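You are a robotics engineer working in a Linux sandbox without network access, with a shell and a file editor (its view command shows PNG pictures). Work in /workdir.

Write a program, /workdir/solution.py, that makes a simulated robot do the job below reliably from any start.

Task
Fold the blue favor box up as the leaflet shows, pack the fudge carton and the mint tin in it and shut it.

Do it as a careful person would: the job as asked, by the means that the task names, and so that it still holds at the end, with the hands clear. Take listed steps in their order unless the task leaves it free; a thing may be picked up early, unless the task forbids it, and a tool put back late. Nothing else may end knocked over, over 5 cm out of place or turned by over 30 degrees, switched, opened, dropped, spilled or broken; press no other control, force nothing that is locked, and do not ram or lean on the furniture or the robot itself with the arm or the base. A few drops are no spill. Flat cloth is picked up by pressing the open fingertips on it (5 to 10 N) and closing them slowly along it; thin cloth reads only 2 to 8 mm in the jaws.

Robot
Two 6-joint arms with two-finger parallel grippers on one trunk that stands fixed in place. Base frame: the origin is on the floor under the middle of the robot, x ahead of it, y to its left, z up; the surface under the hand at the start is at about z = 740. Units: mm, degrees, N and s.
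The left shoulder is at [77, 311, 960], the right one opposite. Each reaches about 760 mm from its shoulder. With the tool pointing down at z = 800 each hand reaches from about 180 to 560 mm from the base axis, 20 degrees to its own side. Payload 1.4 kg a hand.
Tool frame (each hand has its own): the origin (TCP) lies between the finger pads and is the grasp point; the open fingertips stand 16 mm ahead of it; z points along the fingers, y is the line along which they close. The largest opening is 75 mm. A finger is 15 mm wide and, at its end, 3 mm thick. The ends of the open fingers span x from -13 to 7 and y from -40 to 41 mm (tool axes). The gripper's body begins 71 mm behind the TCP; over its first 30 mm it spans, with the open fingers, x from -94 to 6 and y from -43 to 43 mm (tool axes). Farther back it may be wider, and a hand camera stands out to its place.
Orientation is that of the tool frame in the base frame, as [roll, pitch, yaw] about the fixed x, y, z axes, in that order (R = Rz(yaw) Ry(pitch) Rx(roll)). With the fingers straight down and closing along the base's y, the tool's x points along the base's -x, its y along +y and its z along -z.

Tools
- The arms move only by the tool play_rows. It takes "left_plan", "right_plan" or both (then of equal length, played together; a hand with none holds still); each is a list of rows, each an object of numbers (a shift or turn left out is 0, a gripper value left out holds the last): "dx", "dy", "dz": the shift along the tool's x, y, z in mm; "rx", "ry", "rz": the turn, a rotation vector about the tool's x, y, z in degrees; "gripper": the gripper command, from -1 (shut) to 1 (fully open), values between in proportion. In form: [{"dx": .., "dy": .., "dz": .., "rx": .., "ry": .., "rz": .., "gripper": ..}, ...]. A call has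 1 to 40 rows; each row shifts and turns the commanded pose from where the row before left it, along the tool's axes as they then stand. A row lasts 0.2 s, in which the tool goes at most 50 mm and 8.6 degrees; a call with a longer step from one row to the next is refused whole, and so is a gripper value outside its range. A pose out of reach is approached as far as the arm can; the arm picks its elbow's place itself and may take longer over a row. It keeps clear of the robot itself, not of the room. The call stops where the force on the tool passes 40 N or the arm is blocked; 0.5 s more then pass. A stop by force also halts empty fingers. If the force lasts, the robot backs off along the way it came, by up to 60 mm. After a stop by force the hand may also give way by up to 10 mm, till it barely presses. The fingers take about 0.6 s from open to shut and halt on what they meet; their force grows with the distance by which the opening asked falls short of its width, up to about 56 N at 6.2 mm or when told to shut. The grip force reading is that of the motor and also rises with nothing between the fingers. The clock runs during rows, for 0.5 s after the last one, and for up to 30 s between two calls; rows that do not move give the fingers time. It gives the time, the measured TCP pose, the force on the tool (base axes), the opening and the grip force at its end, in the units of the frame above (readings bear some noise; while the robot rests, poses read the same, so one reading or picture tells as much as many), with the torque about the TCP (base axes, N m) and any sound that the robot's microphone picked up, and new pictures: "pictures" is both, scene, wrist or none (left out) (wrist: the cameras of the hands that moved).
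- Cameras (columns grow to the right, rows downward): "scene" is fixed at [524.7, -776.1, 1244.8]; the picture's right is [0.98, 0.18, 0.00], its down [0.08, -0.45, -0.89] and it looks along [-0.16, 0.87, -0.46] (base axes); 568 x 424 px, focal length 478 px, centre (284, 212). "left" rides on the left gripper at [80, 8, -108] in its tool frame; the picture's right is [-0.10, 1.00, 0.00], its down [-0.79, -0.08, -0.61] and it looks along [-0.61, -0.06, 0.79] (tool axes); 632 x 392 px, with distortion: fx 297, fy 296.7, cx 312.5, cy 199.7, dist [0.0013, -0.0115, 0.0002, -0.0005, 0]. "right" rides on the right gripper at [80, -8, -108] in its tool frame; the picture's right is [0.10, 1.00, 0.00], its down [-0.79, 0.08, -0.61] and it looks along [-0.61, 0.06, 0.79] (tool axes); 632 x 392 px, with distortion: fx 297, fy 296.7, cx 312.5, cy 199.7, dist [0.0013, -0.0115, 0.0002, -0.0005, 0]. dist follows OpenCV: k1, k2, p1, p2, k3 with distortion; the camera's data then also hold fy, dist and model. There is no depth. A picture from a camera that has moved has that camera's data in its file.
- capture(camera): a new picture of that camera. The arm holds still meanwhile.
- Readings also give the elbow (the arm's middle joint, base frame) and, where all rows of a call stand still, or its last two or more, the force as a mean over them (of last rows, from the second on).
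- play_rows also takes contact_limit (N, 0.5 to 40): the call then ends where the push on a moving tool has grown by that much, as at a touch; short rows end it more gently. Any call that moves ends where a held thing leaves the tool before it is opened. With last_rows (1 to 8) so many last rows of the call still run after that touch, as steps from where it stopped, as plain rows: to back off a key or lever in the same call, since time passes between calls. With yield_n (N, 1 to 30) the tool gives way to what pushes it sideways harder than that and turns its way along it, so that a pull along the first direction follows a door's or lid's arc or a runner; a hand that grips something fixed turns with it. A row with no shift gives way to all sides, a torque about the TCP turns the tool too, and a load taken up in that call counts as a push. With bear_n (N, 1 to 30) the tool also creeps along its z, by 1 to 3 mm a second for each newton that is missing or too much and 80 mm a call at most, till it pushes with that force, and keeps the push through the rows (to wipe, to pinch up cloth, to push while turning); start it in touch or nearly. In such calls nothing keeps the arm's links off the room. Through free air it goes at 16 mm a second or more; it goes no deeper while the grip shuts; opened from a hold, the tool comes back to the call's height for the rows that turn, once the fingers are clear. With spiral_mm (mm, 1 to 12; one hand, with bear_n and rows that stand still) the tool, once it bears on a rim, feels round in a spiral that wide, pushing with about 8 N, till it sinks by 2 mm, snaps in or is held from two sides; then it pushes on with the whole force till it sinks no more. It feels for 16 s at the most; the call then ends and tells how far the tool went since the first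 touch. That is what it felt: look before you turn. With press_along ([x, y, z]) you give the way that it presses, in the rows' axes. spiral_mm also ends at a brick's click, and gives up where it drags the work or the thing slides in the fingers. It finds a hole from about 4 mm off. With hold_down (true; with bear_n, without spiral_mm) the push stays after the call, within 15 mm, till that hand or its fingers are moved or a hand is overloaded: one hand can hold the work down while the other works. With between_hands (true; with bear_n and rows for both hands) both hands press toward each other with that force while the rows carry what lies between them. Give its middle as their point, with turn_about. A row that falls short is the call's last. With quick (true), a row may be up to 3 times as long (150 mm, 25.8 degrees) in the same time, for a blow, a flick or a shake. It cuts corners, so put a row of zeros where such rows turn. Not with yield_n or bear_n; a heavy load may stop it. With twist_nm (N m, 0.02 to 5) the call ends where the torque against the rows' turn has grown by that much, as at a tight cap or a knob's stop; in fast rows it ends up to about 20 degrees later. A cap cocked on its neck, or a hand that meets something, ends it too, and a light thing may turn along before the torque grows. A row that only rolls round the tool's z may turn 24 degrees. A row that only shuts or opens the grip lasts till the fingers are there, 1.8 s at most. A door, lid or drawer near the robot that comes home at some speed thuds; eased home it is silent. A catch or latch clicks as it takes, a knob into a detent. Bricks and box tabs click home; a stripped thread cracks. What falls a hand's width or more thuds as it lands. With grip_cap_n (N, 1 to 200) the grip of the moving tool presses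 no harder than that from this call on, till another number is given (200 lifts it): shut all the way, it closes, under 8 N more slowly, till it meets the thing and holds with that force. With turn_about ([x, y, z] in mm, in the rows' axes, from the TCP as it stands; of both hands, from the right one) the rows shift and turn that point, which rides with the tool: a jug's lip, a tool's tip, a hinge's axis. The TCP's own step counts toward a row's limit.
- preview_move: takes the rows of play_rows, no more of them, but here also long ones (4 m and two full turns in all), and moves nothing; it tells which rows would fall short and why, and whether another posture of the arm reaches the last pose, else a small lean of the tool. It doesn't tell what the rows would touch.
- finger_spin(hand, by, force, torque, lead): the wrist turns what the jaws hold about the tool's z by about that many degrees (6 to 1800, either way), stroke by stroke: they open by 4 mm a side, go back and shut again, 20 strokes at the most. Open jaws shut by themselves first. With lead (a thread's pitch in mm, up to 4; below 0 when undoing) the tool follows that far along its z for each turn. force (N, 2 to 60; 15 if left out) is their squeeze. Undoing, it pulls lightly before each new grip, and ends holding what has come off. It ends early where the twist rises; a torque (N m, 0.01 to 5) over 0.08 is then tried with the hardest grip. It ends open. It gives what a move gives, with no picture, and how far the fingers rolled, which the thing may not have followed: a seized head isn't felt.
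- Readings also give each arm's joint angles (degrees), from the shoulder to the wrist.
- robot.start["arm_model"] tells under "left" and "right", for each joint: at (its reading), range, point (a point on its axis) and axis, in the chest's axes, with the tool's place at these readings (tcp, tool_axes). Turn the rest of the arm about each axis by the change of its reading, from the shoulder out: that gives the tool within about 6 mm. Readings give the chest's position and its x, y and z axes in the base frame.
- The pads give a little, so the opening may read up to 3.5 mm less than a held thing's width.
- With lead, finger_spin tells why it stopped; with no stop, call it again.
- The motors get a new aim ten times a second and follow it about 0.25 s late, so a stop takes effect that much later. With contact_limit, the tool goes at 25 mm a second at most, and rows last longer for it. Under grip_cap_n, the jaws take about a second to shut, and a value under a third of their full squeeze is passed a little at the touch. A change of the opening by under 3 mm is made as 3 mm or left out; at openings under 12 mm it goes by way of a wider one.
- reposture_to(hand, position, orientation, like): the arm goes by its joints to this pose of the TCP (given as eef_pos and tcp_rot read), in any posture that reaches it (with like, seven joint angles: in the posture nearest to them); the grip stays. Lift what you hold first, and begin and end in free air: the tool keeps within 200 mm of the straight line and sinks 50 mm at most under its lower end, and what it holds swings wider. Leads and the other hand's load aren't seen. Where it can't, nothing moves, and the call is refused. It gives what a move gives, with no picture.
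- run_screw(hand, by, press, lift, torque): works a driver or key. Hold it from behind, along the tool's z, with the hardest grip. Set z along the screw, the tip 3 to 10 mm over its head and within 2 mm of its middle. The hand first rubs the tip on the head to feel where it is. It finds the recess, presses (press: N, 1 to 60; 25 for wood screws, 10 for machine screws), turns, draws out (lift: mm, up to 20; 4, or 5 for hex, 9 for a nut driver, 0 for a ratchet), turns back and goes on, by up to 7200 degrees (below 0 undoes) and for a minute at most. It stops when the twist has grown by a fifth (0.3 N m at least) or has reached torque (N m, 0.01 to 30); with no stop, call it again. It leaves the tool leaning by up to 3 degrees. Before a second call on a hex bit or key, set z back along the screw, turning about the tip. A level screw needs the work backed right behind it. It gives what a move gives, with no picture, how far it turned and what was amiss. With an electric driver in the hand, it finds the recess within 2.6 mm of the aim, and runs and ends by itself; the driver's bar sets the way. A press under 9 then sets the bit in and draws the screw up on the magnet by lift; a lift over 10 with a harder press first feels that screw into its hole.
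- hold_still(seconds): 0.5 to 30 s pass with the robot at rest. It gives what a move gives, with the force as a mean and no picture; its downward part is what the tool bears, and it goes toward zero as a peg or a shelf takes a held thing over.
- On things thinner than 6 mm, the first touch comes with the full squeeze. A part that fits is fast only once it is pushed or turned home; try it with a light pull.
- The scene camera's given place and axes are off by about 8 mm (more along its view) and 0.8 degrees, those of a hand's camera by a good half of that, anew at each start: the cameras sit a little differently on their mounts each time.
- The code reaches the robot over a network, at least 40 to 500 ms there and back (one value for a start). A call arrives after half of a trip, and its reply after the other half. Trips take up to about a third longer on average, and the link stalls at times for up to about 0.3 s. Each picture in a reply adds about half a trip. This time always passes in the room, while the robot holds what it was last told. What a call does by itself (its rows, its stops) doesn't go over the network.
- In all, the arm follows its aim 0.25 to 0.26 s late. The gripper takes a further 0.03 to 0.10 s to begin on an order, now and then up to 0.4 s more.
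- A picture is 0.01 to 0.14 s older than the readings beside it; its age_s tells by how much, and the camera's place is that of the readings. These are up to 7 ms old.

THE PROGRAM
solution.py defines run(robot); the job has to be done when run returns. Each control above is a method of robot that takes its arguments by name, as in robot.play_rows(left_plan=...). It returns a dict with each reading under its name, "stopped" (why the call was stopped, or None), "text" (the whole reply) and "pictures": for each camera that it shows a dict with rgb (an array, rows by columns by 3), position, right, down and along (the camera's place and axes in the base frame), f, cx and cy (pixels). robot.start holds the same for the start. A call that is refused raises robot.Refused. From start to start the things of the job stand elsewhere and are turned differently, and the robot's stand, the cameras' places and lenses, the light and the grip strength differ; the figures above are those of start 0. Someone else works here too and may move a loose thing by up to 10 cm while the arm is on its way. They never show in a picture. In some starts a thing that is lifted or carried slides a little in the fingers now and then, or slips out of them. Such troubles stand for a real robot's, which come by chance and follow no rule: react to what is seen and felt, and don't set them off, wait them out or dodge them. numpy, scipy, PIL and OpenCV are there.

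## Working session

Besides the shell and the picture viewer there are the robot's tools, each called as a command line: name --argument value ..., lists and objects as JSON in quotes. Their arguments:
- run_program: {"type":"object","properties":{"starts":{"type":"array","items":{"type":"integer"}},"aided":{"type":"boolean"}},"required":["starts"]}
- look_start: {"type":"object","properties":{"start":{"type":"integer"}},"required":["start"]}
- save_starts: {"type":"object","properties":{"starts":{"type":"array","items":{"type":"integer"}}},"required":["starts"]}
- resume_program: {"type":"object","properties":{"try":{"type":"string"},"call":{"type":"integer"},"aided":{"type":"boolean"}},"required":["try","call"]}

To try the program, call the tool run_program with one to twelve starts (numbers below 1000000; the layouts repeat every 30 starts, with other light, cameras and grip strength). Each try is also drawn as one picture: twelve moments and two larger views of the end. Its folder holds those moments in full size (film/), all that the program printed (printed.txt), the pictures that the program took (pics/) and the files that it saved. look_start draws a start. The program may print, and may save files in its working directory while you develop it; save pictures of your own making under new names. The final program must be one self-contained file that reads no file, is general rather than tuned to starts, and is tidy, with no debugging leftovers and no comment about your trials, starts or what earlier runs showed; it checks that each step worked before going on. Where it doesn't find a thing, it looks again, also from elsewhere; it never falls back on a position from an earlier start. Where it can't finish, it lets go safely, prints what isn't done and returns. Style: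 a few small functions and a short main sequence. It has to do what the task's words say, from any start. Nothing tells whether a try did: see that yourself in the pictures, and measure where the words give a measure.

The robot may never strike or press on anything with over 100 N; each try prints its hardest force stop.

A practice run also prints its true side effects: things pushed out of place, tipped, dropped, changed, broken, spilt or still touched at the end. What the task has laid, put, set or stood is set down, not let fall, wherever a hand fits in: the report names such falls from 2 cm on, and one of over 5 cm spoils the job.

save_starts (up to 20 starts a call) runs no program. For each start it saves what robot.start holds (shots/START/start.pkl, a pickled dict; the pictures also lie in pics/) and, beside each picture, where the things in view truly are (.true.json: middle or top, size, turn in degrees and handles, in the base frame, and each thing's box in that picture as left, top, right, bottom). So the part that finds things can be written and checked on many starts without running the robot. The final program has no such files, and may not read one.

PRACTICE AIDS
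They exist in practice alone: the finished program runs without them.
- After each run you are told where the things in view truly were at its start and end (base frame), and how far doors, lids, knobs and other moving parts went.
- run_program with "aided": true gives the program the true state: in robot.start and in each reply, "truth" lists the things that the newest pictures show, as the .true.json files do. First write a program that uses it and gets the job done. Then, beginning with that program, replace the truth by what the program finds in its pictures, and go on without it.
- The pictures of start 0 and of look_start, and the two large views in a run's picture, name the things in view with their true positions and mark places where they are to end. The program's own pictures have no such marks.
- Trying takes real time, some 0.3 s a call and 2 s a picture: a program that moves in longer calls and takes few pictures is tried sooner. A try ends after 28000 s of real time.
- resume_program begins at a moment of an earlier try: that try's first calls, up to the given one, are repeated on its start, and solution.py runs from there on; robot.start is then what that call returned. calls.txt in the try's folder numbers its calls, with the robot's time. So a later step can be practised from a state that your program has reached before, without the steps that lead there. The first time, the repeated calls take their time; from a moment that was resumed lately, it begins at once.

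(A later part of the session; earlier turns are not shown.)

run_program --starts '[100,101,102,114]'

```text
start 100: the program ran to its end; ended at 1321 s after 608 calls; force stops 0; side effects: none; picture: runs/112_start100/film.png
truly, at the start (base frame, mm): blue favor box middle [405.0, -110.0, 741.0], turned -80.0 degrees; fudge carton middle [485.0, 168.0, 749.0], turned -30.0 degrees; blue favor box inside top [407.0, -109.0, 743.0], turned -80.0 degrees; mint tin middle [293.0, -345.0, 749.0], turned -20.0 degrees; blue favor box right front ear middle [339.0, -235.0, 741.0], turned to -0.0 degrees (shut 90.0, open 0.0); blue favor box left front ear middle [299.0, -15.0, 741.0], turned to -0.0 degrees (shut 90.0, open 0.0); blue favor box front wall middle [319.0, -125.0, 741.0], turned to -0.0 degrees (shut 90.0, open 0.0); blue favor box wall top middle [291.0, -130.0, 741.0], turned to -0.0 degrees (shut 90.0, open 0.0); blue favor box right side middle [425.0, -220.0, 741.0], turned to -0.0 degrees (shut 90.0, open 0.0); blue favor box inner wall middle [263.0, -135.0, 741.0], turned to -0.0 degrees (shut 90.0, open 0.0); blue favor box left side middle [385.0, 1.0, 741.0], turned to -0.0 degrees (shut 90.0, open 0.0); blue favor box right back ear middle [510.0, -205.0, 741.0], turned to 0.0 degrees (shut 90.0, open 0.0); blue favor box back wall middle [491.0, -94.0, 741.0], turned to -0.0 degrees (shut 90.0, open 0.0); blue favor box left back ear middle [471.0, 16.0, 741.0], turned to 0.0 degrees (shut 90.0, open 0.0); blue favor box right lid wing middle [592.0, -178.0, 741.0], turned to 0.0 degrees (shut 90.0, open 0.0); blue favor box lid middle [572.0, -80.0, 741.0], turned to -0.0 degrees (shut 90.0, open 0.0)
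truly, at the end (base frame, mm): blue favor box wall top middle [345.0, 112.0, 793.0], turned to 85.3 degrees (shut 90.0, open 0.0); blue favor box front wall middle [344.0, 115.0, 767.0], turned to 89.5 degrees (shut 90.0, open 0.0); blue favor box inner wall middle [345.0, 108.0, 768.0], turned to 93.9 degrees (shut 90.0, open 0.0); blue favor box lid flap middle [345.0, 104.0, 768.0], turned to 85.5 degrees (shut 90.0, open 0.0); blue favor box back wall middle [357.0, -9.0, 767.0], turned to 87.6 degrees (shut 90.0, open 0.0); blue favor box lid middle [351.0, 47.0, 791.0], turned to 94.2 degrees (shut 90.0, open 0.0); blue favor box left side middle [436.0, 62.0, 767.0], turned to 90.2 degrees (shut 90.0, open 0.0); blue favor box right lid wing middle [270.0, 41.0, 772.0], turned to 92.6 degrees (shut 90.0, open 0.0); blue favor box right side middle [265.0, 45.0, 767.0], turned to 90.3 degrees (shut 90.0, open 0.0)
truly, parts that move: blue favor box right front ear turns from 90 (shut) to 0 (open) degrees: -0 at the start, -62.5 to 151 on the way, 89.6 at the end; blue favor box left front ear turns from 90 (shut) to 0 (open) degrees: -0 at the start, -62.6 to 149.3 on the way, 89.6 at the end; blue favor box front wall turns from 90 (shut) to 0 (open) degrees: -0 at the start, -0 to 90.5 on the way, 89.5 at the end; blue favor box wall top turns from 90 (shut) to 0 (open) degrees: -0 at the start, -0 to 98.6 on the way, 85.3 at the end; blue favor box right side turns from 90 (shut) to 0 (open) degrees: -0 at the start, -0 to 156.8 on the way, 90.3 at the end; blue favor box inner wall turns from 90 (shut) to 0 (open) degrees: -0 at the start, -1.3 to 112.1 on the way, 93.9 at the end; blue favor box left side turns from 90 (shut) to 0 (open) degrees: -0 at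 the start, -0 to 156.9 on the way, 90.2 at the end; blue favor box right back ear turns from 90 (shut) to 0 (open) degrees: 0 at the start, -64.9 to 148.9 on the way, 89.5 at the end
The box is folded, packed and shut.

start 101: the program ran to its end; ended at 1516 s after 664 calls; force stops 0; side effects: none; picture: runs/112_start101/film.png
truly, at the start (base frame, mm): blue favor box middle [434.0, -120.0, 741.0], turned -55.0 degrees; fudge carton middle [482.0, 146.0, 749.0], turned -35.0 degrees; blue favor box inside top [436.0, -119.0, 743.0], turned -55.0 degrees; mint tin middle [303.0, -339.0, 749.0], turned 91.0 degrees; blue favor box right front ear middle [427.0, -262.0, 741.0], turned to -0.0 degrees (shut 90.0, open 0.0); blue favor box inner wall middle [316.0, -203.0, 741.0], turned to -0.0 degrees (shut 90.0, open 0.0); blue favor box wall top middle [339.0, -187.0, 741.0], turned to -0.0 degrees (shut 90.0, open 0.0); blue favor box left side middle [370.0, -28.0, 741.0], turned to -0.0 degrees (shut 90.0, open 0.0); blue favor box left front ear middle [298.0, -78.0, 741.0], turned to -0.0 degrees (shut 90.0, open 0.0); blue favor box front wall middle [363.0, -170.0, 741.0], turned to -0.0 degrees (shut 90.0, open 0.0); blue favor box left back ear middle [441.0, 22.0, 741.0], turned to 0.0 degrees (shut 90.0, open 0.0); blue favor box right side middle [499.0, -212.0, 741.0], turned to -0.0 degrees (shut 90.0, open 0.0); blue favor box left lid wing middle [518.0, 61.0, 741.0], turned to 0.0 degrees (shut 90.0, open 0.0); blue favor box back wall middle [506.0, -70.0, 741.0], turned to -0.0 degrees (shut 90.0, open 0.0); blue favor box right back ear middle [570.0, -162.0, 741.0], turned to 0.0 degrees (shut 90.0, open 0.0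); blue favor box lid middle [573.0, -23.0, 741.0], turned to -0.0 degrees (shut 90.0, open 0.0)
truly, at the end (base frame, mm): blue favor box wall top middle [359.0, 118.0, 793.0], turned to 85.7 degrees (shut 90.0, open 0.0); blue favor box front wall middle [359.0, 121.0, 767.0], turned to 89.5 degrees (shut 90.0, open 0.0); blue favor box inner wall middle [360.0, 114.0, 768.0], turned to 93.5 degrees (shut 90.0, open 0.0); blue favor box lid flap middle [360.0, 109.0, 768.0], turned to 85.7 degrees (shut 90.0, open 0.0); blue favor box back wall middle [372.0, -3.0, 767.0], turned to 87.6 degrees (shut 90.0, open 0.0); blue favor box lid middle [366.0, 52.0, 791.0], turned to 94.0 degrees (shut 90.0, open 0.0); blue favor box left lid wing middle [446.0, 64.0, 772.0], turned to 96.0 degrees (shut 90.0, open 0.0); blue favor box left side middle [451.0, 69.0, 767.0], turned to 90.9 degrees (shut 90.0, open 0.0); blue favor box right lid wing middle [285.0, 46.0, 772.0], turned to 91.3 degrees (shut 90.0, open 0.0); blue favor box right side middle [280.0, 50.0, 767.0], turned to 90.6 degrees (shut 90.0, open 0.0); leaflet middle [814.0, -217.0, 873.0], turned -102.0 degrees
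truly, parts that move: blue favor box right front ear turns from 90 (shut) to 0 (open) degrees: -0 at the start, -27.9 to 149.8 on the way, 89.6 at the end; blue favor box inner wall turns from 90 (shut) to 0 (open) degrees: -0 at the start, -1.6 to 111.6 on the way, 93.5 at the end; blue favor box wall top turns from 90 (shut) to 0 (open) degrees: -0 at the start, -0 to 98.3 on the way, 85.7 at the end; blue favor box left side turns from 90 (shut) to 0 (open) degrees: -0 at the start, -0 to 147.2 on the way, 90.9 at the end; blue favor box left front ear turns from 90 (shut) to 0 (open) degrees: -0 at the start, -29.3 to 149.2 on the way, 89.6 at the end; blue favor box front wall turns from 90 (shut) to 0 (open) degrees: -0 at the start, -0 to 90.5 on the way, 89.5 at the end; blue favor box left back ear turns from 90 (shut) to 0 (open) degrees: 0 at the start, -29.3 to 148.3 on the way, 89.5 at the end; blue favor box right side turns from 90 (shut) to 0 (open) degrees: -0 at the start, -0 to 146.8 on the way, 90.6 at the end
Trouble while trying to set the fudge carton aside: the fudge carton is not in the left hand
Trouble while trying to fold the left side: the panel slipped off the finger
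The box is folded, packed and shut.

start 102: the program ran to its end; ended at 1262 s after 590 calls; force stops 0; side effects: none; picture: runs/112_start102/film.png
truly, at the start (base frame, mm): blue favor box middle [319.0, -27.0, 741.0], turned -84.0 degrees; fudge carton middle [300.0, 165.0, 749.0], turned -170.0 degrees; blue favor box inside top [321.0, -26.0, 743.0], turned -84.0 degrees; mint tin middle [465.0, -220.0, 749.0], turned -120.0 degrees; blue favor box left side middle [307.0, 85.0, 741.0], turned to -0.0 degrees (shut 90.0, open 0.0); blue favor box left back ear middle [393.0, 94.0, 741.0], turned to 0.0 degrees (shut 90.0, open 0.0); blue favor box left front ear middle [220.0, 75.0, 741.0], turned to -0.0 degrees (shut 90.0, open 0.0); blue favor box back wall middle [406.0, -17.0, 741.0], turned to -0.0 degrees (shut 90.0, open 0.0); blue favor box left lid wing middle [479.0, 93.0, 741.0], turned to 0.0 degrees (shut 90.0, open 0.0); blue favor box front wall middle [233.0, -37.0, 741.0], turned to -0.0 degrees (shut 90.0, open 0.0); blue favor box wall top middle [204.0, -40.0, 741.0], turned to -0.0 degrees (shut 90.0, open 0.0); blue favor box inner wall middle [176.0, -43.0, 741.0], turned to -0.0 degrees (shut 90.0, open 0.0); blue favor box lid middle [487.0, -8.0, 741.0], turned to -0.0 degrees (shut 90.0, open 0.0); blue favor box right side middle [332.0, -138.0, 741.0], turned to -0.0 degrees (shut 90.0, open 0.0); blue favor box right back ear middle [418.0, -128.0, 741.0], turned to 0.0 degrees (shut 90.0, open 0.0); blue favor box right front ear middle [245.0, -148.0, 741.0], turned to -0.0 degrees (shut 90.0, open 0.0)
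truly, at the end (base frame, mm): blue favor box middle [353.0, 39.0, 741.0], turned -173.0 degrees; blue favor box wall top middle [346.0, 97.0, 792.0], turned to 94.0 degrees (shut 90.0, open 0.0); blue favor box front wall middle [345.0, 101.0, 767.0], turned to 89.5 degrees (shut 90.0, open 0.0); blue favor box inner wall middle [346.0, 94.0, 767.0], turned to 85.2 degrees (shut 90.0, open 0.0); blue favor box lid flap middle [347.0, 89.0, 768.0], turned to 85.5 degrees (shut 90.0, open 0.0); blue favor box back wall middle [361.0, -23.0, 767.0], turned to 87.6 degrees (shut 90.0, open 0.0); blue favor box lid middle [354.0, 32.0, 791.0], turned to 94.2 degrees (shut 90.0, open 0.0); blue favor box left side middle [439.0, 51.0, 767.0], turned to 90.4 degrees (shut 90.0, open 0.0); blue favor box right lid wing middle [274.0, 24.0, 772.0], turned to 94.9 degrees (shut 90.0, open 0.0); blue favor box right side middle [268.0, 28.0, 767.0], turned to 90.0 degrees (shut 90.0, open 0.0); leaflet middle [786.0, -155.0, 873.0], turned -88.0 degrees
truly, parts that move: blue favor box left side turns from 90 (shut) to 0 (open) degrees: -0 at the start, -0 to 147.9 on the way, 90.4 at the end; blue favor box left back ear turns from 90 (shut) to 0 (open) degrees: 0 at the start, -32.6 to 145.1 on the way, 89.5 at the end; blue favor box left front ear turns from 90 (shut) to 0 (open) degrees: -0 at the start, -32.6 to 150.9 on the way, 89.6 at the end; blue favor box back wall turns from 90 (shut) to 0 (open) degrees: -0 at the start, -3.5 to 90.5 on the way, 87.6 at the end; blue favor box left lid wing turns from 90 (shut) to 0 (open) degrees: 0 at the start, 0 to 156.9 on the way, 92.4 at the end; blue favor box front wall turns from 90 (shut) to 0 (open) degrees: -0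 at the start, -0 to 90.6 on the way, 89.5 at the end; blue favor box wall top turns from 90 (shut) to 0 (open) degrees: -0 at the start, -0 to 98.4 on the way, 94 at the end; blue favor box inner wall turns from 90 (shut) to 0 (open) degrees: -0 at the start, -0.7 to 111.4 on the way, 85.2 at the end
The box is folded, packed and shut.

start 114: the program ran to its end; ended at 1430 s after 580 calls; force stops 0; side effects: none; picture: runs/112_start114/film.png
truly, at the start (base frame, mm): blue favor box middle [419.0, -89.0, 741.0], turned -107.0 degrees; fudge carton middle [453.0, 126.0, 749.0], turned 150.0 degrees; blue favor box inside top [421.0, -89.0, 743.0], turned -107.0 degrees; mint tin middle [429.0, -415.0, 749.0], turned 37.0 degrees; blue favor box left front ear middle [369.0, 44.0, 741.0], turned to -0.0 degrees (shut 90.0, open 0.0); blue favor box right front ear middle [302.0, -170.0, 741.0], turned to -0.0 degrees (shut 90.0, open 0.0); blue favor box right side middle [386.0, -196.0, 741.0], turned to -0.0 degrees (shut 90.0, open 0.0)
truly, at the end (base frame, mm): blue favor box wall top middle [353.0, 101.0, 792.0], turned to 93.6 degrees (shut 90.0, open 0.0); blue favor box front wall middle [352.0, 104.0, 767.0], turned to 89.5 degrees (shut 90.0, open 0.0); blue favor box back wall middle [371.0, -19.0, 767.0], turned to 87.6 degrees (shut 90.0, open 0.0); blue favor box inner wall middle [353.0, 97.0, 767.0], turned to 85.6 degrees (shut 90.0, open 0.0); blue favor box lid flap middle [354.0, 93.0, 768.0], turned to 85.8 degrees (shut 90.0, open 0.0); blue favor box lid middle [363.0, 36.0, 791.0], turned to 93.9 degrees (shut 90.0, open 0.0); blue favor box left lid wing middle [442.0, 51.0, 772.0], turned to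 94.6 degrees (shut 90.0, open 0.0); blue favor box left side middle [447.0, 56.0, 767.0], turned to 91.0 degrees (shut 90.0, open 0.0); blue favor box right lid wing middle [283.0, 26.0, 772.0], turned to 93.8 degrees (shut 90.0, open 0.0); blue favor box right side middle [276.0, 30.0, 767.0], turned to 89.9 degrees (shut 90.0, open 0.0)
truly, parts that move: blue favor box left front ear turns from 90 (shut) to 0 (open) degrees: -0 at the start, -33.3 to 149.9 on the way, 89.6 at the end; blue favor box right front ear turns from 90 (shut) to 0 (open) degrees: -0 at the start, -36.6 to 150.3 on the way, 89.6 at the end; blue favor box right side turns from 90 (shut) to 0 (open) degrees: -0 at the start, -0 to 148.9 on the way, 89.9 at the end; blue favor box front wall turns from 90 (shut) to 0 (open) degrees: -0 at the start, -0 to 90.5 on the way, 89.5 at the end; blue favor box right back ear turns from 90 (shut) to 0 (open) degrees: 0 at the start, -36.6 to 149 on the way, 89.5 at the end; blue favor box wall top turns from 90 (shut) to 0 (open) degrees: -0 at the start, -0 to 98.5 on the way, 93.6 at the end; blue favor box back wall turns from 90 (shut) to 0 (open) degrees: -0 at the start, -5 to 90.5 on the way, 87.6 at the end; blue favor box inner wall turns from 90 (shut) to 0 (open) degrees: -0 at the start, -1.5 to 111.8 on the way, 85.6 at the end
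The box is folded, packed and shut.
```

View /workdir/runs/112_start100/film.png

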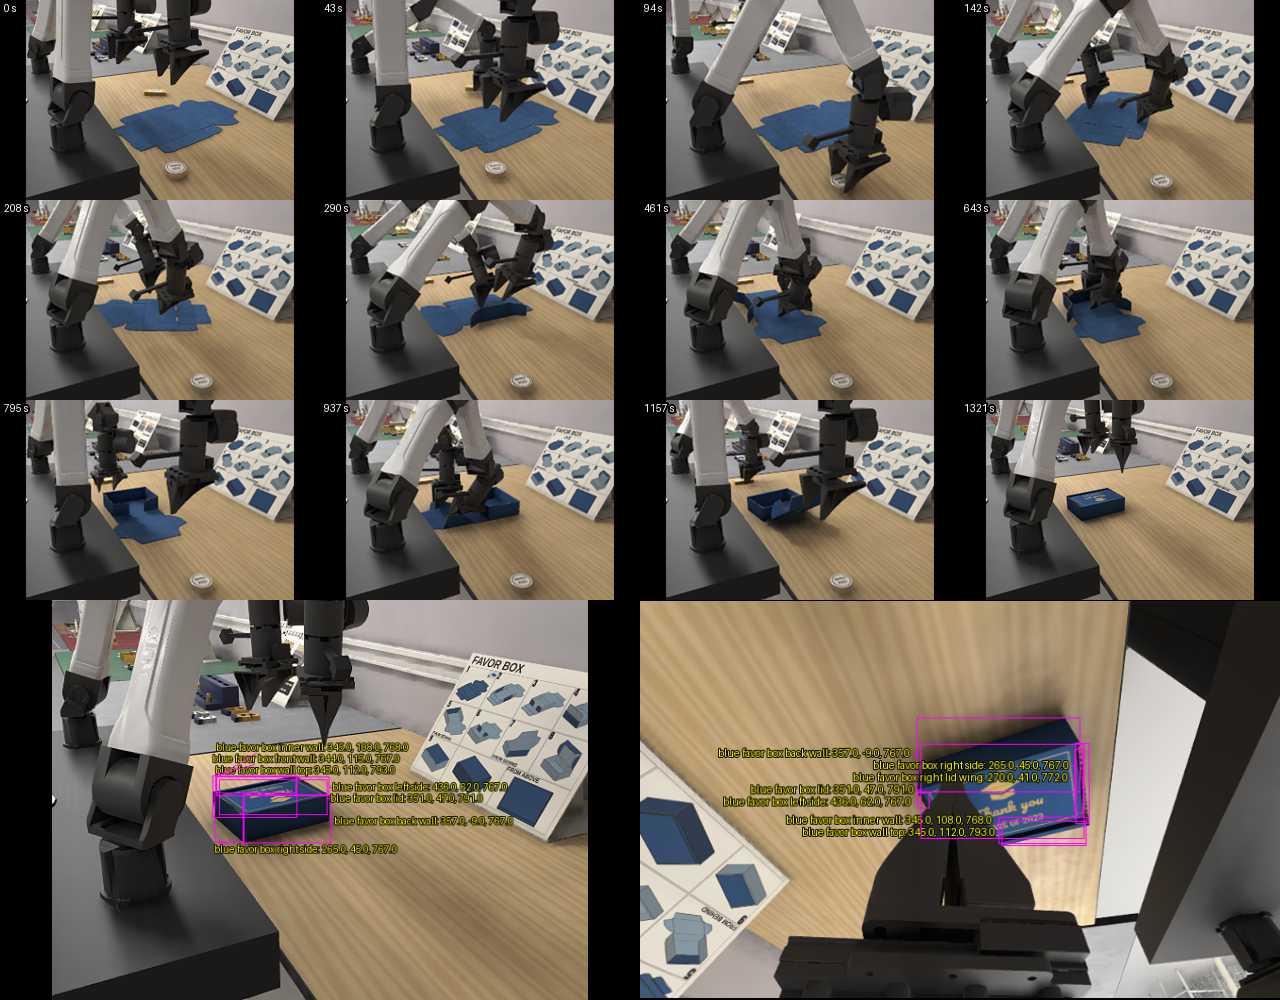

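```bash
cd /workdir; cat lg2.sh lg3.sh; cat sub.py; ls runs/112_start100 runs/112_start100/film; cat runs/111*/log.txt | cut -c1-200
```

```text
#!/bin/bash
# lg2.sh RUNDIRPREFIX FROMSTEP [TOSTEP] : tidy log of some steps
for d in /workdir/runs/$1*; do echo $d; awk -v a=$2 -v b=${3:-99} '/^== /{s=$2} s>=a&&s<=b' $d/log.txt | sed -E 's/\.( +|\])/\1/g; s/\[ +/[/g; s/  +/ /g; s/-0\b/0/g; s/ (wt|iw)=[0-9-]+\/[0-9]+//g; s/; the commanded pose is now the measured one//' | cut -c1-220; grep -A22 Traceback $d/printed.txt; done; true
awk -v a=$2 '/^== /{s=$2} s==a' runs/$1*/log.txt | sed -E 's/\.( +|\])/\1/g; s/\[ +/[/g; s/  +/ /g; s/-0\b/0/g' | cut -c1-150
import glob
def sub(a,b,f=None):
    F=[f] if f else [g for g in sorted(glob.glob('/workdir/src/*.py')) if a in open(g).read()]
    assert len(F)==1,(F,a); s=open(F[0]).read(); assert s.count(a)==1,(s.count(a),a); open(F[0],'w').write(s.replace(a,b))
def between(a,b,new):
    F=[g for g in sorted(glob.glob('/workdir/src/*.py')) if a in open(g).read()]; assert len(F)==1,(F,a)
    s=open(F[0]).read(); i=s.index(a); j=s.index(b,i+1) if b else len(s); open(F[0],'w').write(s[:i]+new+s[j:])
runs/112_start100:
calls.txt
film
film.png
pics
printed.txt
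solution.py

runs/112_start100/film:
00_0s.png
01_43s.png
02_94s.png
03_142s.png
04_208s.png
05_290s.png
06_461s.png
07_643s.png
08_795s.png
09_937s.png
10_1157s.png
11_1321s.png
== 8 fold the front wall and the wall top and the inner wall call 247 t 805
  #249 step lr ok 0.73 [344.  92.  90.] err [ 2. -0. -0.] fw=29/22 wt=22/36 iw=22/2 5s
  #251 hold rl ok 0.87 [344.  91.  90.] err [ 2. -1.  0.] wt=19/36 iw=19/2 1s
    254 roll_front:13 l[  -6. -104.   51.] d[-6. -1.  1.] w56 F[-1. -2.  3.] fw=17 wt=40 iw=3 ls=88 lfe=90 lbe=-15 rs=89 rfe=88 rbe=-16 
  #255 roll_front l ok 0.66 [344.  92.  90.] err [ 2. -0.  0.] fw=27/17 wt=19/37 iw=19/3 0s
    256 roll_front:15 l[  2. -80.  55.] d[2. 4. 5.] w56 F[ 5. -2. -3.] wt=37 
    257 roll_front:15 l[  2. -67.  61.] d[2. 5. 4.] w56 F[ 6. -2. -2.] 
    258 roll_front:15 l[  0. -56.  65.] d[0. 6. 4.] w56 F[ 1. -1. -3.] 
    259 roll_front:15 l[ -0. -47.  67.] d[-0.  5.  3.] w56 F[-1. -0. -3.] fw=20 
    260 roll_front:15 l[  2. -36.  68.] d[1. 5. 3.] w56 F[-1. -1. -3.] fw=26 wt=39 
    261 roll_front:15 l[  2. -17.  68.] d[ 2. -2.  1.] w56 F[-4. -4.  1.] fw=33 wt=50 iw=5 
    262 roll_front:15 l[ 2.  0. 64.] d[ 2. -6.  1.] w56 F[-5. -5.  2.] fw=35 wt=71 iw=9 
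    263 roll_front:16 l[ 2. -3. 48.] d[  2. -15.  -4.] w56 F[-4. -5.  3.] fw=21 wt=89 
    264 roll_front:21 l[ 1.  5. 40.] d[  1. -13.  -4.] w49 F[-3. -6.  4.] fw=23 wt=112 
    265 roll_front:21 l[ 1.  2. 36.] d[  1. -16.  -0.] w40 F[-4. -6.  6.] wt=117 rs=90 
    266 roll_front:21 l[ 1.  0. 28.] d[  1. -15.  -0.] w35 F[ 0. -2.  6.] fw=16 wt=130 lfe=95 rfe=95 
    267 pinch:1 l[1. 0. 8.] d[  1. -14.   3.] w32 F[ 0. -1.  9.] fw=-0 wt=157 lfe=100 rs=88 rfe=100 
    268 pinch:1 l[ 3.  4. 15.] d[3. 0. 8.] w0 F[2. 2. 0.] fw=2 ls=82 lfe=102 rs=87 rfe=104 BOX[ 0. -1.  0.  1.]
    269 pinch:1 l[ 4.  4. 14.] d[ 4. -0.  7.] w13 F[-2. -0.  0.] fw=3 lfe=107 rfe=106 
    270 pinch:1 l[ 3.  6. 31.] d[3. 1. 3.] w13 F[ 0. -1. -3.] fw=10 wt=142 iw=7 lfe=95 rs=84 rfe=95 
    271 pinch:1 l[ 4.  7. 29.] d[4. 3. 3.] w0 F[-1.  0.  2.] wt=92 iw=2 lfe=90 rfe=88 
    273 pinch:1 l[-5.  1.  8.] d[ -5.  -3. -12.] w0 F[0. 1. 6.] ls=92 lfe=86 
    274 pinch:1 l[-6.  0.  6.] d[ -6.  -3. -14.] w0 F[-2.  1. 10.] 
    275 pinch:1 l[-9. -1.  4.] d[ -9.  -5. -16.] w0 F[-2. -0. 14.] fw=6 
    276 pinch:1 l[-9. -1.  5.] d[ -9.  -4. -13.] w0 F[-2.  0. -0.] 
    278 pinch:1 l[-4.  2.  4.] d[-4. -3. -3.] w13 F[-3. -2.  1.] ls=88 
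    279 pinch:1 l[ 5.  6. 29.] d[5. 1. 1.] w13 F[-0.  0. -4.] ls=86 
    280 pinch:1 l[ 4.  6. 28.] d[4. 2. 2.] w0 F[-0.  0.  2.] BOX[ 0.  0.  0. -1.]
    282 pinch:1 l[-2.  2. 10.] d[ -2.  -2. -10.] w0 F[-2. -0.  7.] ls=92 
    283 pinch:1 l[-2.  2. 10.] d[ -2.  -2. -10.] w0 F[-1.  0. 13.] 
    284 pinch:1 l[-2.  1.  9.] d[ -2.  -2. -11.] w0 F[-1.  1. 19.] fw=4 
    285 pinch:1 l[-2.  2. 10.] d[-2. -1. -8.] w0 F[-2. -1.  3.] 
    287 pinch:1 l[2. 4. 7.] d[ 2. -0.  0.] w13 F[-1. -1.  1.] ls=88 
    288 pinch:1 l[ 4.  5. 30.] d[4. 1. 2.] w13 F[ 0. -0. -4.] ls=86 
    289 pinch:1 l[ 4.  6. 30.] d[4. 2. 4.] w0 F[1. 1. 2.] 
    291 pinch:1 l[-3.  1.  9.] d[ -3.  -2. -11.] w0 F[-0.  0.  5.] ls=92 
    292 pinch:1 l[-5.  0.  7.] d[ -5.  -3. -13.] w0 F[-2.  1. 11.] 
    293 pinch:1 l[-9. -2.  3.] d[ -9.  -5. -17.] w0 F[-4. -1. 15.] 
    294 pinch:1 l[-9. -1.  5.] d[ -9.  -4. -13.] w0 F[-4. -1.  0.] 
  #299 step lr ok 0.82 [344.  93.  90.] err [ 2. -1.  0.] fw=7/5 wt=47/92 iw=51/2 4s
  #301 hold rl ok 0.91 [343.  93.  90.] err [ 1. -1.  0.] wt=47/92 iw=49/2 1s
    304 roll_front:13 l[ -2. -39.  21.] d[-2. -4. -1.] w56 F[ 2. -0.  2.] ls=88 lfe=84 BOX[ 0. -1.  0.  0.]
  #305 roll_front l ok 0.83 [343.  94.  91.] err [ 1. -0.  1.] wt=47/92 iw=50/2 0s
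    306 roll_front:15 l[ -0. -24.  23.] d[-0. -9.  1.] w59 F[ 5. -5. -3.] fw=8 
    307 roll_front:15 l[ -1. -20.  35.] d[-1. -9. -2.] w59 F[-1. -5. -4.] fw=22 
    308 roll_front:15 l[ -0. -14.  45.] d[ -0. -13.  -4.] w59 F[ 0. -6. -4.] fw=35 
    309 roll_front:15 l[-0. -5. 53.] d[ -0. -17.  -4.] w59 F[-1. -6. -0.] fw=48 
    310 roll_front:15 l[-1. 10. 63.] d[ -1. -16.   3.] w59 F[-2. -8.  3.] fw=70 wt=90 ls=86 lfe=87 
    311 roll_front:16 l[ 2.  2. 45.] d[  2. -10.  -7.] w56 F[-5. -4.  1.] fw=48 wt=96 lfe=90 
    312 roll_front:21 l[ 4. -1. 40.] d[  4. -19.  -4.] w48 F[-4. -6.  5.] fw=45 wt=107 rfe=86 BOX[-0.  1.  0.  0.]
    313 roll_front:21 l[ 3. -7. 36.] d[  3. -25.  -0.] w41 F[-4. -8.  6.] fw=40 wt=113 rs=88 rfe=88 
    314 roll_front:21 l[  2. -11.  30.] d[  2. -27.   2.] w35 F[ 2. -4.  8.] fw=30 wt=120 ls=88 rs=90 
    315 pinch:1 l[  0. -16.  16.] d[  0. -30.  11.] w32 F[-0. -6. 15.] fw=10 wt=135 ls=92 
    316 pinch:1 l[  0. -37.  29.] d[  0. -40.  22.] w3 F[ 3. -3. 10.] fw=-0 wt=111 iw=-6 ls=88 lfe=86 
    317 pinch:1 l[  2. -26.  25.] d[  2. -31.  18.] w14 F[-2. -5.  3.] fw=5 wt=117 iw=1 
    318 pinch:1 l[  2. -26.  32.] d[  2. -30.   4.] w14 F[ 1. -6. -2.] fw=11 wt=112 
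    319 pinch:1 l[  1. -37.  32.] d[  1. -41.   6.] w3 F[ 3. -7.  5.] fw=4 wt=103 iw=-5 
    321 pinch:1 l[  1. -38.  27.] d[  1. -41.   7.] w3 F[ 1. -6. 19.] fw=-0 wt=107 
    322 pinch:1 l[  1. -38.  26.] d[  1. -41.   6.] w3 F[-0. -5. 26.] 
    323 pinch:1 l[  1. -38.  23.] d[  1. -41.   3.] w3 F[ 1. -5. 30.] wt=109 
    324 pinch:1 l[  1. -38.  24.] d[  1. -41.   6.] w3 F[ 1. -6. 11.] 
    326 pinch:1 l[  1. -28.  19.] d[  1. -33.  12.] w14 F[ 1. -7. 11.] wt=121 iw=-0 
    327 pinch:1 l[  2. -28.  30.] d[  2. -33.   2.] w14 F[ 1. -6. -2.] fw=11 wt=108 
    328 pinch:1 l[  1. -37.  31.] d[  1. -40.   5.] w3 F[ 1. -8.  5.] fw=10 wt=100 iw=-6 BOX[-0.  1.  0.  1.]
    330 pinch:1 l[  0. -38.  22.] d[  0. -42.   2.] w3 F[ 2. -5. 16.] fw=-0 wt=107 iw=-3 
    331 pinch:1 l[  0. -38.  21.] d[  0. -41.   1.] w3 F[ 0. -6. 20.] 
    332 pinch:1 l[ -2. -42.   5.] d[ -2. -46. -15.] w3 F[ 2. -5. 14.] 
    333 pinch:1 l[ -2. -42.   5.] d[ -2. -45. -13.] w3 F[ 0. -8. -1.] 
    335 pinch:1 l[ -2. -38.   4.] d[ -2. -43.  -3.] w14 F[-1. -9.  4.] wt=110 iw=-1 
    336 pinch:1 l[ -2. -29.  32.] d[ -2. -34.   4.] w13 F[-1. -7. -1.] fw=34 wt=81 
    337 pinch:1 l[ -3. -33.  34.] d[ -3. -36.   8.] w2 F[-0. -7.  6.] wt=72 iw=-8 
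    339 pinch:1 l[ -3. -42.   9.] d[ -3. -45. -11.] w3 F[ 2. -8.  4.] fw=5 wt=100 iw=-4 
    340 pinch:1 l[ -3. -42.   4.] d[ -3. -46. -16.] w3 F[ 1. -7. 10.] fw=-0 wt=106 
    341 pinch:1 l[ -3. -42.   4.] d[ -3. -46. -16.] w3 F[ 4. -5. 16.] 
    342 pinch:1 l[ -2. -42.   5.] d[ -2. -46. -13.] w3 F[ 1. -8. -1.] 
  #347 step lr FAIL 0.49 [345. 120.  88.] err [-3. 40. -0.] fw=81/16 wt=65/93 iw=65/-1 lfe=83/90 9s
  #349 step lrlr FAIL 0.41 [345. 120.  88.] err [-3. 40. -0.] fw=80/16 wt=60/93 iw=60/-1 lfe=83/90 15s
  #349 step lr ok 0.75 [350.  80.  88.] err [2. 0. 0.] fw=80/16 wt=60/93 iw=60/-1 lfe=83/90 1s
  #351 step lr ok 0.74 [350.  80.  88.] err [ 2. -0. -0.] fw=18/16 wt=47/93 iw=49/-1 4s
  #353 hold rl ok 0.87 [349.  80.  88.] err [1. 0. 0.] wt=43/93 iw=51/-1 1s
    356 roll_front:13 l[ -1. -37.  29.] d[-1. -4. -1.] w56 F[ 0. -1.  3.] fw=16 wt=92 iw=-1 lfe=90 BOX[ 6. 12.  0. -3.]
  #357 roll_front l ok 0.78 [348.  82.  88.] err [0. 2. 0.] wt=44/92 iw=56/-1 0s
    358 roll_front:15 l[  0. -20.  34.] d[-0. -7.  3.] w59 F[ 5. -5. -1.] fw=20 
    359 roll_front:15 l[  0. -14.  44.] d[-0. -7.  2.] w59 F[-1. -5. -2.] fw=34 
    360 roll_front:15 l[ 0. -6. 53.] d[-0. -8.  1.] w59 F[-0. -4. -1.] fw=47 
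    361 roll_front:15 l[ 0.  5. 61.] d[-0. -9.  4.] w59 F[-1. -5.  1.] fw=63 
    362 roll_front:15 l[ 0. 20. 66.] d[-0. -7.  6.] w59 F[-0. -5.  4.] fw=80 rfe=89 
    363 roll_front:16 l[ 3.  4. 45.] d[ 3. -9. -7.] w56 F[-5. -5.  2.] fw=45 wt=99 
    364 roll_front:21 l[ 3.  1. 39.] d[  3. -17.  -5.] w48 F[-4. -6.  5.] wt=112 rfe=86 
    365 roll_front:21 l[ 3. -5. 35.] d[  3. -24.  -1.] w41 F[-4. -8.  6.] fw=38 wt=116 lfe=86 
    366 roll_front:21 l[ 2. -9. 31.] d[  2. -25.   2.] w35 F[ 1. -3.  8.] fw=30 wt=121 ls=90 
    367 pinch:1 l[  0. -16.  14.] d[  0. -30.   9.] w32 F[-1. -5. 16.] fw=9 wt=136 iw=1 ls=92 lfe=88 rfe=88 
    368 pinch:1 l[  0. -33.  27.] d[  0. -37.  20.] w5 F[ 4. -2.  8.] fw=-0 wt=113 iw=-6 ls=88 lfe=86 
    369 pinch:1 l[  2. -27.  24.] d[  2. -31.  17.] w14 F[-2. -7.  4.] fw=4 wt=116 iw=2 
    370 pinch:1 l[  2. -25.  29.] d[  2. -30.   1.] w14 F[ 0. -5. -2.] fw=9 wt=113 
    371 pinch:1 l[  1. -36.  29.] d[  1. -40.   3.] w3 F[ 3. -7.  4.] fw=2 wt=105 iw=-4 BOX[0. 1. 0. 0.]
    373 pinch:1 l[  1. -37.  26.] d[  1. -40.   6.] w3 F[-0. -5. 18.] fw=-0 
    374 pinch:1 l[  1. -37.  26.] d[  1. -40.   6.] w3 F[ 1. -5. 24.] 
    375 pinch:1 l[  1. -37.  25.] d[  1. -40.   5.] w3 F[ 0. -5. 29.] wt=106 
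    376 pinch:1 l[  1. -37.  27.] d[  1. -40.   9.] w3 F[-1. -6. 13.] 
    378 pinch:1 l[  1. -26.  20.] d[  1. -31.  13.] w14 F[ 1. -5. 11.] wt=122 iw=0 
    379 pinch:1 l[  2. -25.  30.] d[  2. -30.   2.] w14 F[ 2. -6. -2.] fw=9 wt=112 
    380 pinch:1 l[  1. -32.  30.] d[  1. -36.   4.] w5 F[ 2. -6.  4.] fw=4 wt=107 iw=-4 
    382 pinch:1 l[  1. -33.  25.] d[  1. -36.   5.] w5 F[ 2. -5. 17.] fw=-0 wt=110 
    383 pinch:1 l[  1. -33.  22.] d[  1. -37.   2.] w6 F[ 1. -4. 21.] 
    384 pinch:1 l[ -3. -43.   1.] d[ -3. -46. -19.] w3 F[ 2. -5. 17.] wt=105 
    385 pinch:1 l[ -2. -42.   3.] d[ -2. -46. -15.] w3 F[-0. -8. -0.] 
    387 pinch:1 l[ -3. -38.   3.] d[ -3. -43.  -4.] w13 F[-0. -7.  3.] iw=-1 
    388 pinch:1 l[ -4. -29.  30.] d[ -4. -34.   2.] w13 F[-0. -6. -1.] fw=32 wt=82 
    389 pinch:1 l[ -4. -32.  32.] d[ -4. -36.   6.] w4 F[ 1. -7.  5.] wt=74 iw=-5 
    391 pinch:1 l[ -5. -42.   6.] d[ -5. -45. -14.] w3 F[ 1. -6.  4.] fw=3 wt=101 iw=-3 
    392 pinch:1 l[ -4. -42.   3.] d[ -4. -45. -17.] w3 F[ 3. -6. 10.] fw=-0 wt=104 
    393 pinch:1 l[ -4. -42.   3.] d[ -4. -45. -17.] w3 F[ 3. -5. 17.] 
    394 pinch:1 l[ -4. -41.   4.] d[ -4. -45. -14.] w3 F[ 2. -6.  0.] 
  TROUBLE #397 could not fold the front wall and the wall top and the inner wall ['fold:1287', 'attempt:1381']
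END call 403 t 1191.4 pics 11
```

```bash
cd /workdir; for d in runs/103* runs/107* runs/109*; do echo $d; awk '/^== /{s=$2} s==8' $d/log.txt | grep -E "step lr|TROUBLE|heard" | sed -E 's/\.( +|\])/\1/g; s/\[ +/[/g; s/  +/ /g; s/-0\b/0/g; s/\[[^]]*\]//g' | cut -c1-110; done; ./lg3.sh 110 8 | head -70
```

```text
runs/103_start12
 #240 step lr ok 0.85  err  fw=-1/0 wt=2/0 iw=1/0 4s
 #272 step lr ok 0.84  err  fw=17/16 wt=18/33 iw=19/3 3s
 ! heard: click, click
 #304 step lr ok 0.80  err  fw=89/89 wt=85/87 iw=85/93 3s
runs/103_start14
 #237 step lr ok 0.85  err  fw=-2/0 wt=3/0 iw=2/0 3s
 #269 step lr ok 0.84  err  fw=25/25 wt=11/20 iw=10/1 3s
 ! heard: click, click
 #301 step lr ok 0.81  err  fw=89/90 wt=84/83 iw=84/96 4s
runs/103_start15
 #232 step lr ok 0.85  err  fw=-1/0 wt=2/0 iw=1/0 4s
 #263 step lr ok 0.83  err  fw=22/21 wt=13/24 iw=13/3 3s
 ! heard: click, click
 #295 step lr ok 0.74  err  fw=89/90 wt=50/82 iw=52/97 4s
runs/103_start16
 #231 step lr ok 0.82  err  fw=0/0 wt=0/0 iw=0/0 4s
 #264 step lr ok 0.80  err  fw=24/23 wt=14/27 iw=14/3 4s
 ! heard: click, click
 #296 step lr ok 0.79  err  fw=88/90 wt=82/82 iw=82/97 4s
runs/107_start17
 #226 step lr ok 0.87  err  fw=-3/0 wt=3/0 iw=2/0 5s
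 #259 step lr ok 0.85  err  fw=25/27 wt=8/10 iw=7/1 4s
 ! heard: click, click
 #300 step lr ok 0.81  err  fw=89/90 wt=89/82 iw=89/97 4s
runs/107_start18
 #208 step lr ok 0.85  err  fw=-2/0 wt=2/0 iw=1/0 4s
 #241 step lr ok 0.85  err  fw=24/23 wt=7/14 iw=7/1 4s
 ! heard: click, click
 #273 step lr ok 0.81  err  fw=89/90 wt=78/82 iw=78/97 4s
runs/107_start19
 #243 step lr ok 0.84  err  fw=5/0 wt=-5/0 iw=-5/0 4s
 TROUBLE #255 the panel slipped off the finger 
 #263 step lr ok 0.82  err  fw=5/0 wt=-3/4 iw=-4/-2 4s
 #293 step lr ok 0.81  err  fw=20/19 wt=18/34 iw=18/1 4s
 ! heard: click, click
 #325 step lr ok 0.76  err  fw=90/90 wt=84/82 iw=84/97 3s
runs/107_start20
 #225 step lr ok 0.83  err  fw=-1/0 wt=2/0 iw=1/0 4s
 #259 step lr ok 0.85  err  fw=27/26 wt=4/8 iw=3/1 4s
 ! heard: click, click
 #291 step lr ok 0.79  err  fw=89/90 wt=83/84 iw=83/95 4s
runs/107_start25
 #253 step lr ok 0.85  err  fw=1/0 wt=0/0 iw=-1/0 4s
 #286 step lr ok 0.85  err  fw=27/28 wt=6/10 iw=6/1 4s
 ! heard: click, click
 #318 step lr ok 0.83  err  fw=88/90 wt=86/83 iw=86/97 4s
runs/107_start26
 #199 step lr ok 0.85  err  fw=2/0 wt=-1/0 iw=-1/0 4s
 #231 step lr ok 0.86  err  fw=24/22 wt=6/13 iw=6/1 4s
 ! heard: click, click
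 #263 step lr ok 0.84  err  fw=89/90 wt=84/84 iw=84/96 4s
runs/109_start21
 #194 step lr ok 0.86  err  fw=1/0 wt=0/0 iw=-1/0 5s
 #226 step lr ok 0.85  err  fw=27/25 wt=6/13 iw=5/1 5s
 ! heard: click, click
 #258 step lr ok 0.81  err  fw=88/90 wt=77/84 iw=77/95 4s
runs/109_start23
 #219 step lr ok 0.86  err  fw=-2/0 wt=3/0 iw=2/0 5s
 #250 step lr ok 0.85  err  fw=24/24 wt=15/27 iw=16/4 4s
 ! heard: click, click
 #282 step lr ok 0.84  err  fw=89/90 wt=53/82 iw=57/97 4s
runs/109_start24
 #219 step lr ok 0.85  err  fw=-2/0 wt=3/0 iw=2/0 5s
 #251 step lr ok 0.85  err  fw=23/23 wt=9/17 iw=9/1 5s
 ! heard: click, click
 #283 step lr ok 0.79  err  fw=89/90 wt=86/83 iw=86/96 4s
runs/109_start27
 #212 step lr ok 0.82  err  fw=3/0 wt=-2/0 iw=-3/0 5s
 #245 step lr ok 0.79  err  fw=24/26 wt=9/12 iw=9/1 5s
 ! heard: click, click
 #277 step lr ok 0.75  err  fw=90/90 wt=84/83 iw=84/96 4s
runs/109_start28
 #214 step lr ok 0.83  err  fw=-1/0 wt=0/0 iw=-1/0 4s
 #247 step lr ok 0.80  err  fw=25/26 wt=7/9 iw=6/1 5s
 ! heard: click, click
 #279 step lr ok 0.79  err  fw=89/90 wt=91/83 iw=91/96 4s
runs/109_start29
 #247 step lr ok 0.84  err  fw=5/0 wt=-5/0 iw=-5/0 4s
 TROUBLE #260 the panel slipped off the finger 
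 #268 step lr ok 0.87  err  fw=6/0 wt=-2/9 iw=-2/-1 4s
 #299 step lr ok 0.72  err  fw=29/22 wt=23/36 iw=23/2 4s
 #349 step lr ok 0.81  err  fw=7/5 wt=49/86 iw=51/10 5s
 #397 step lr FAIL 0.49  err  fw=81/16 wt=60/94 iw=60/-2 lfe=85/90 rs=82/88 10s
 #399 step lrlr FAIL 0.38  err  fw=79/16 wt=58/94 iw=58/-2 lfe=85/90 rs=82/88 17s
 #399 step lr ok 0.75  err  fw=79/16 wt=58/94 iw=58/-2 lfe=85/90 rs=82/88 1s
 #401 step lr ok 0.78  err  fw=18/16 wt=47/94 iw=49/-2 4s
 #449 step lr FAIL 0.49  err  fw=85/15 wt=68/94 iw=68/0 8s
 #451 step lrlr FAIL 0.39  err  fw=84/15 wt=70/94 iw=70/0 16s
 #451 step lr ok 0.74  err  fw=84/15 wt=70/94 iw=70/0 1s
 #453 step lr ok 0.84  err  fw=17/15 wt=47/94 iw=50/0 4s
 ! heard: click, click
 #483 step lr ok 0.77  err  fw=89/90 wt=82/95 iw=82/85 4s
== 8 fold the front wall and the wall top and the inner wall call 245 t 0
 #247 step lr ok 0.83 [345 92 90] err [2 0 0] fw=4/0 wt=-4/0 iw=-4/0 4s
 #249 hold rl ok 0.90 [344 92 90] err [1 0 0] iw=-4/0 1s
 #253 meet l ok 0.88 [344 94 90] err [1 1 0] 1s
 256 lift:16 l[3 -101 7] d[3 2 -4] w57 F[-1 -8 -4] fw=3 wt=2 ls=88 lfe=90 lbe=-15 rs=89 rfe=88 rbe=-16 
 257 lift:16 l[3 -98 20] d[3 0 -3] w57 F[0 -9 -3] fw=5 wt=7 iw=6 BOX[0 1 0 0]
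 258 lift:16 l[2 -94 31] d[2 0 -3] w57 F[0 -9 -2] fw=7 wt=12 iw=11 
 259 lift:16 l[2 -85 43] d[2 3 -2] w57 F[-4 -10 3] wt=24 iw=15 
 #263 meet l ok 0.87 [344 94 90] err [1 2 0] 1s
 266 lift:16 l[1 -102 8] d[1 2 -2] w57 F[0 -3 -3] fw=2 wt=13 iw=2 
 267 lift:16 l[1 -99 19] d[1 -1 -3] w57 F[-1 -4 -4] fw=5 wt=17 iw=4 
 268 lift:16 l[1 -94 29] d[1 -1 -3] w57 F[0 -4 -3] fw=8 wt=20 iw=6 
 269 lift:16 l[1 -88 40] d[1 -2 -3] w57 F[-1 -5 -3] fw=12 wt=24 iw=9 
 270 lift:16 l[1 -83 48] d[1 -3 -4] w57 F[0 -5 -4] fw=16 wt=26 iw=10 
 271 lift:16 l[1 -74 58] d[1 -3 -3] w57 F[0 -4 -3] fw=21 wt=28 
 272 lift:16 l[1 -65 67] d[1 -4 -2] w57 F[0 -4 -3] fw=28 
 273 lift:16 l[1 -55 75] d[1 -4 -1] w56 F[-1 -4 -2] fw=36 
 274 lift:16 l[0 -45 82] d[0 -4 -1] w56 F[-1 -4 -2] fw=44 
 275 lift:16 l[0 -32 88] d[0 -2 1] w56 F[-5 -5 0] fw=53 wt=26 
 #279 step lr ok 0.83 [344 92 90] err [1 0 0] fw=25/23 wt=5/13 iw=5/1 5s
 #281 hold rl ok 0.89 [344 92 90] err [1 0 0] wt=5/13 iw=5/1 1s
 284 roll_front:13 l[-1 -131 18] d[-1 -1 -2] w56 F[1 0 2] fw=23 wt=13 iw=1 BOX[0 -1 0 0]
 #285 roll_front l ok 0.87 [344 93 90] err [1 0 0] wt=6/13 iw=6/1 1s
 286 roll_front:15 l[1 -112 24] d[1 -1 4] w56 F[3 -4 -2] wt=15 
 287 roll_front:15 l[1 -95 44] d[1 2 1] w56 F[-1 -2 -4] fw=37 wt=16 iw=3 
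 288 roll_front:15 l[1 -74 58] d[1 2 1] w56 F[-1 -2 -4] fw=48 wt=20 iw=5 
 289 roll_front:15 l[1 -58 65] d[1 0 1] w56 F[0 -3 -2] fw=59 
 290 roll_front:15 l[2 -38 68] d[2 3 2] w56 F[0 -3 -2] fw=74 
 291 roll_front:15 l[1 -15 69] d[2 0 1] w56 F[-5 -5 3] fw=90 wt=23 rfe=90 
 292 roll_front:15 l[1 -2 62] d[1 -9 0] w56 F[-4 -6 4] wt=50 iw=11 
 293 roll_front:16 l[1 1 51] d[1 -11 -1] w56 F[-5 -6 5] wt=80 
 294 roll_front:21 l[0 15 42] d[0 -3 -2] w48 F[-4 -4 4] wt=96 iw=9 ls=90 
 295 roll_front:21 l[0 20 36] d[0 2 0] w40 F[-6 -3 6] wt=98 iw=14 
 296 roll_front:21 l[0 18 34] d[0 2 6] w35 F[0 0 11] iw=22 
 297 pinch:1 l[3 16 3] d[3 2 -2] w33 F[0 0 4] iw=54 
 298 pinch:1 l[3 5 3] d[3 1 -4] w8 F[5 3 -6] wt=74 iw=107 
 299 pinch:1 l[5 5 5] d[5 0 -2] w13 F[1 0 -2] wt=79 iw=100 
 300 pinch:1 l[5 5 28] d[5 1 0] w13 F[0 -1 -4] 
 ! heard: click, click
 301 pinch:1 l[6 5 28] d[6 2 2] w9 F[1 -1 6] wt=81 
 303 pinch:1 l[6 4 26] d[6 1 6] w9 F[0 -1 17] 
 304 pinch:1 l[6 5 16] d[6 1 -4] w9 F[0 0 16] wt=83 iw=97 
 305 pinch:1 l[6 4 6] d[6 1 -14] w9 F[0 1 17] wt=86 iw=95 
 306 pinch:1 l[6 5 7] d[6 1 -11] w9 F[1 1 0] 
 #311 step lr ok 0.80 [345 92 90] err [2 -1 0] fw=89/90 wt=87/85 iw=87/94 4s
END call 311 t 830.4 pics 8
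```

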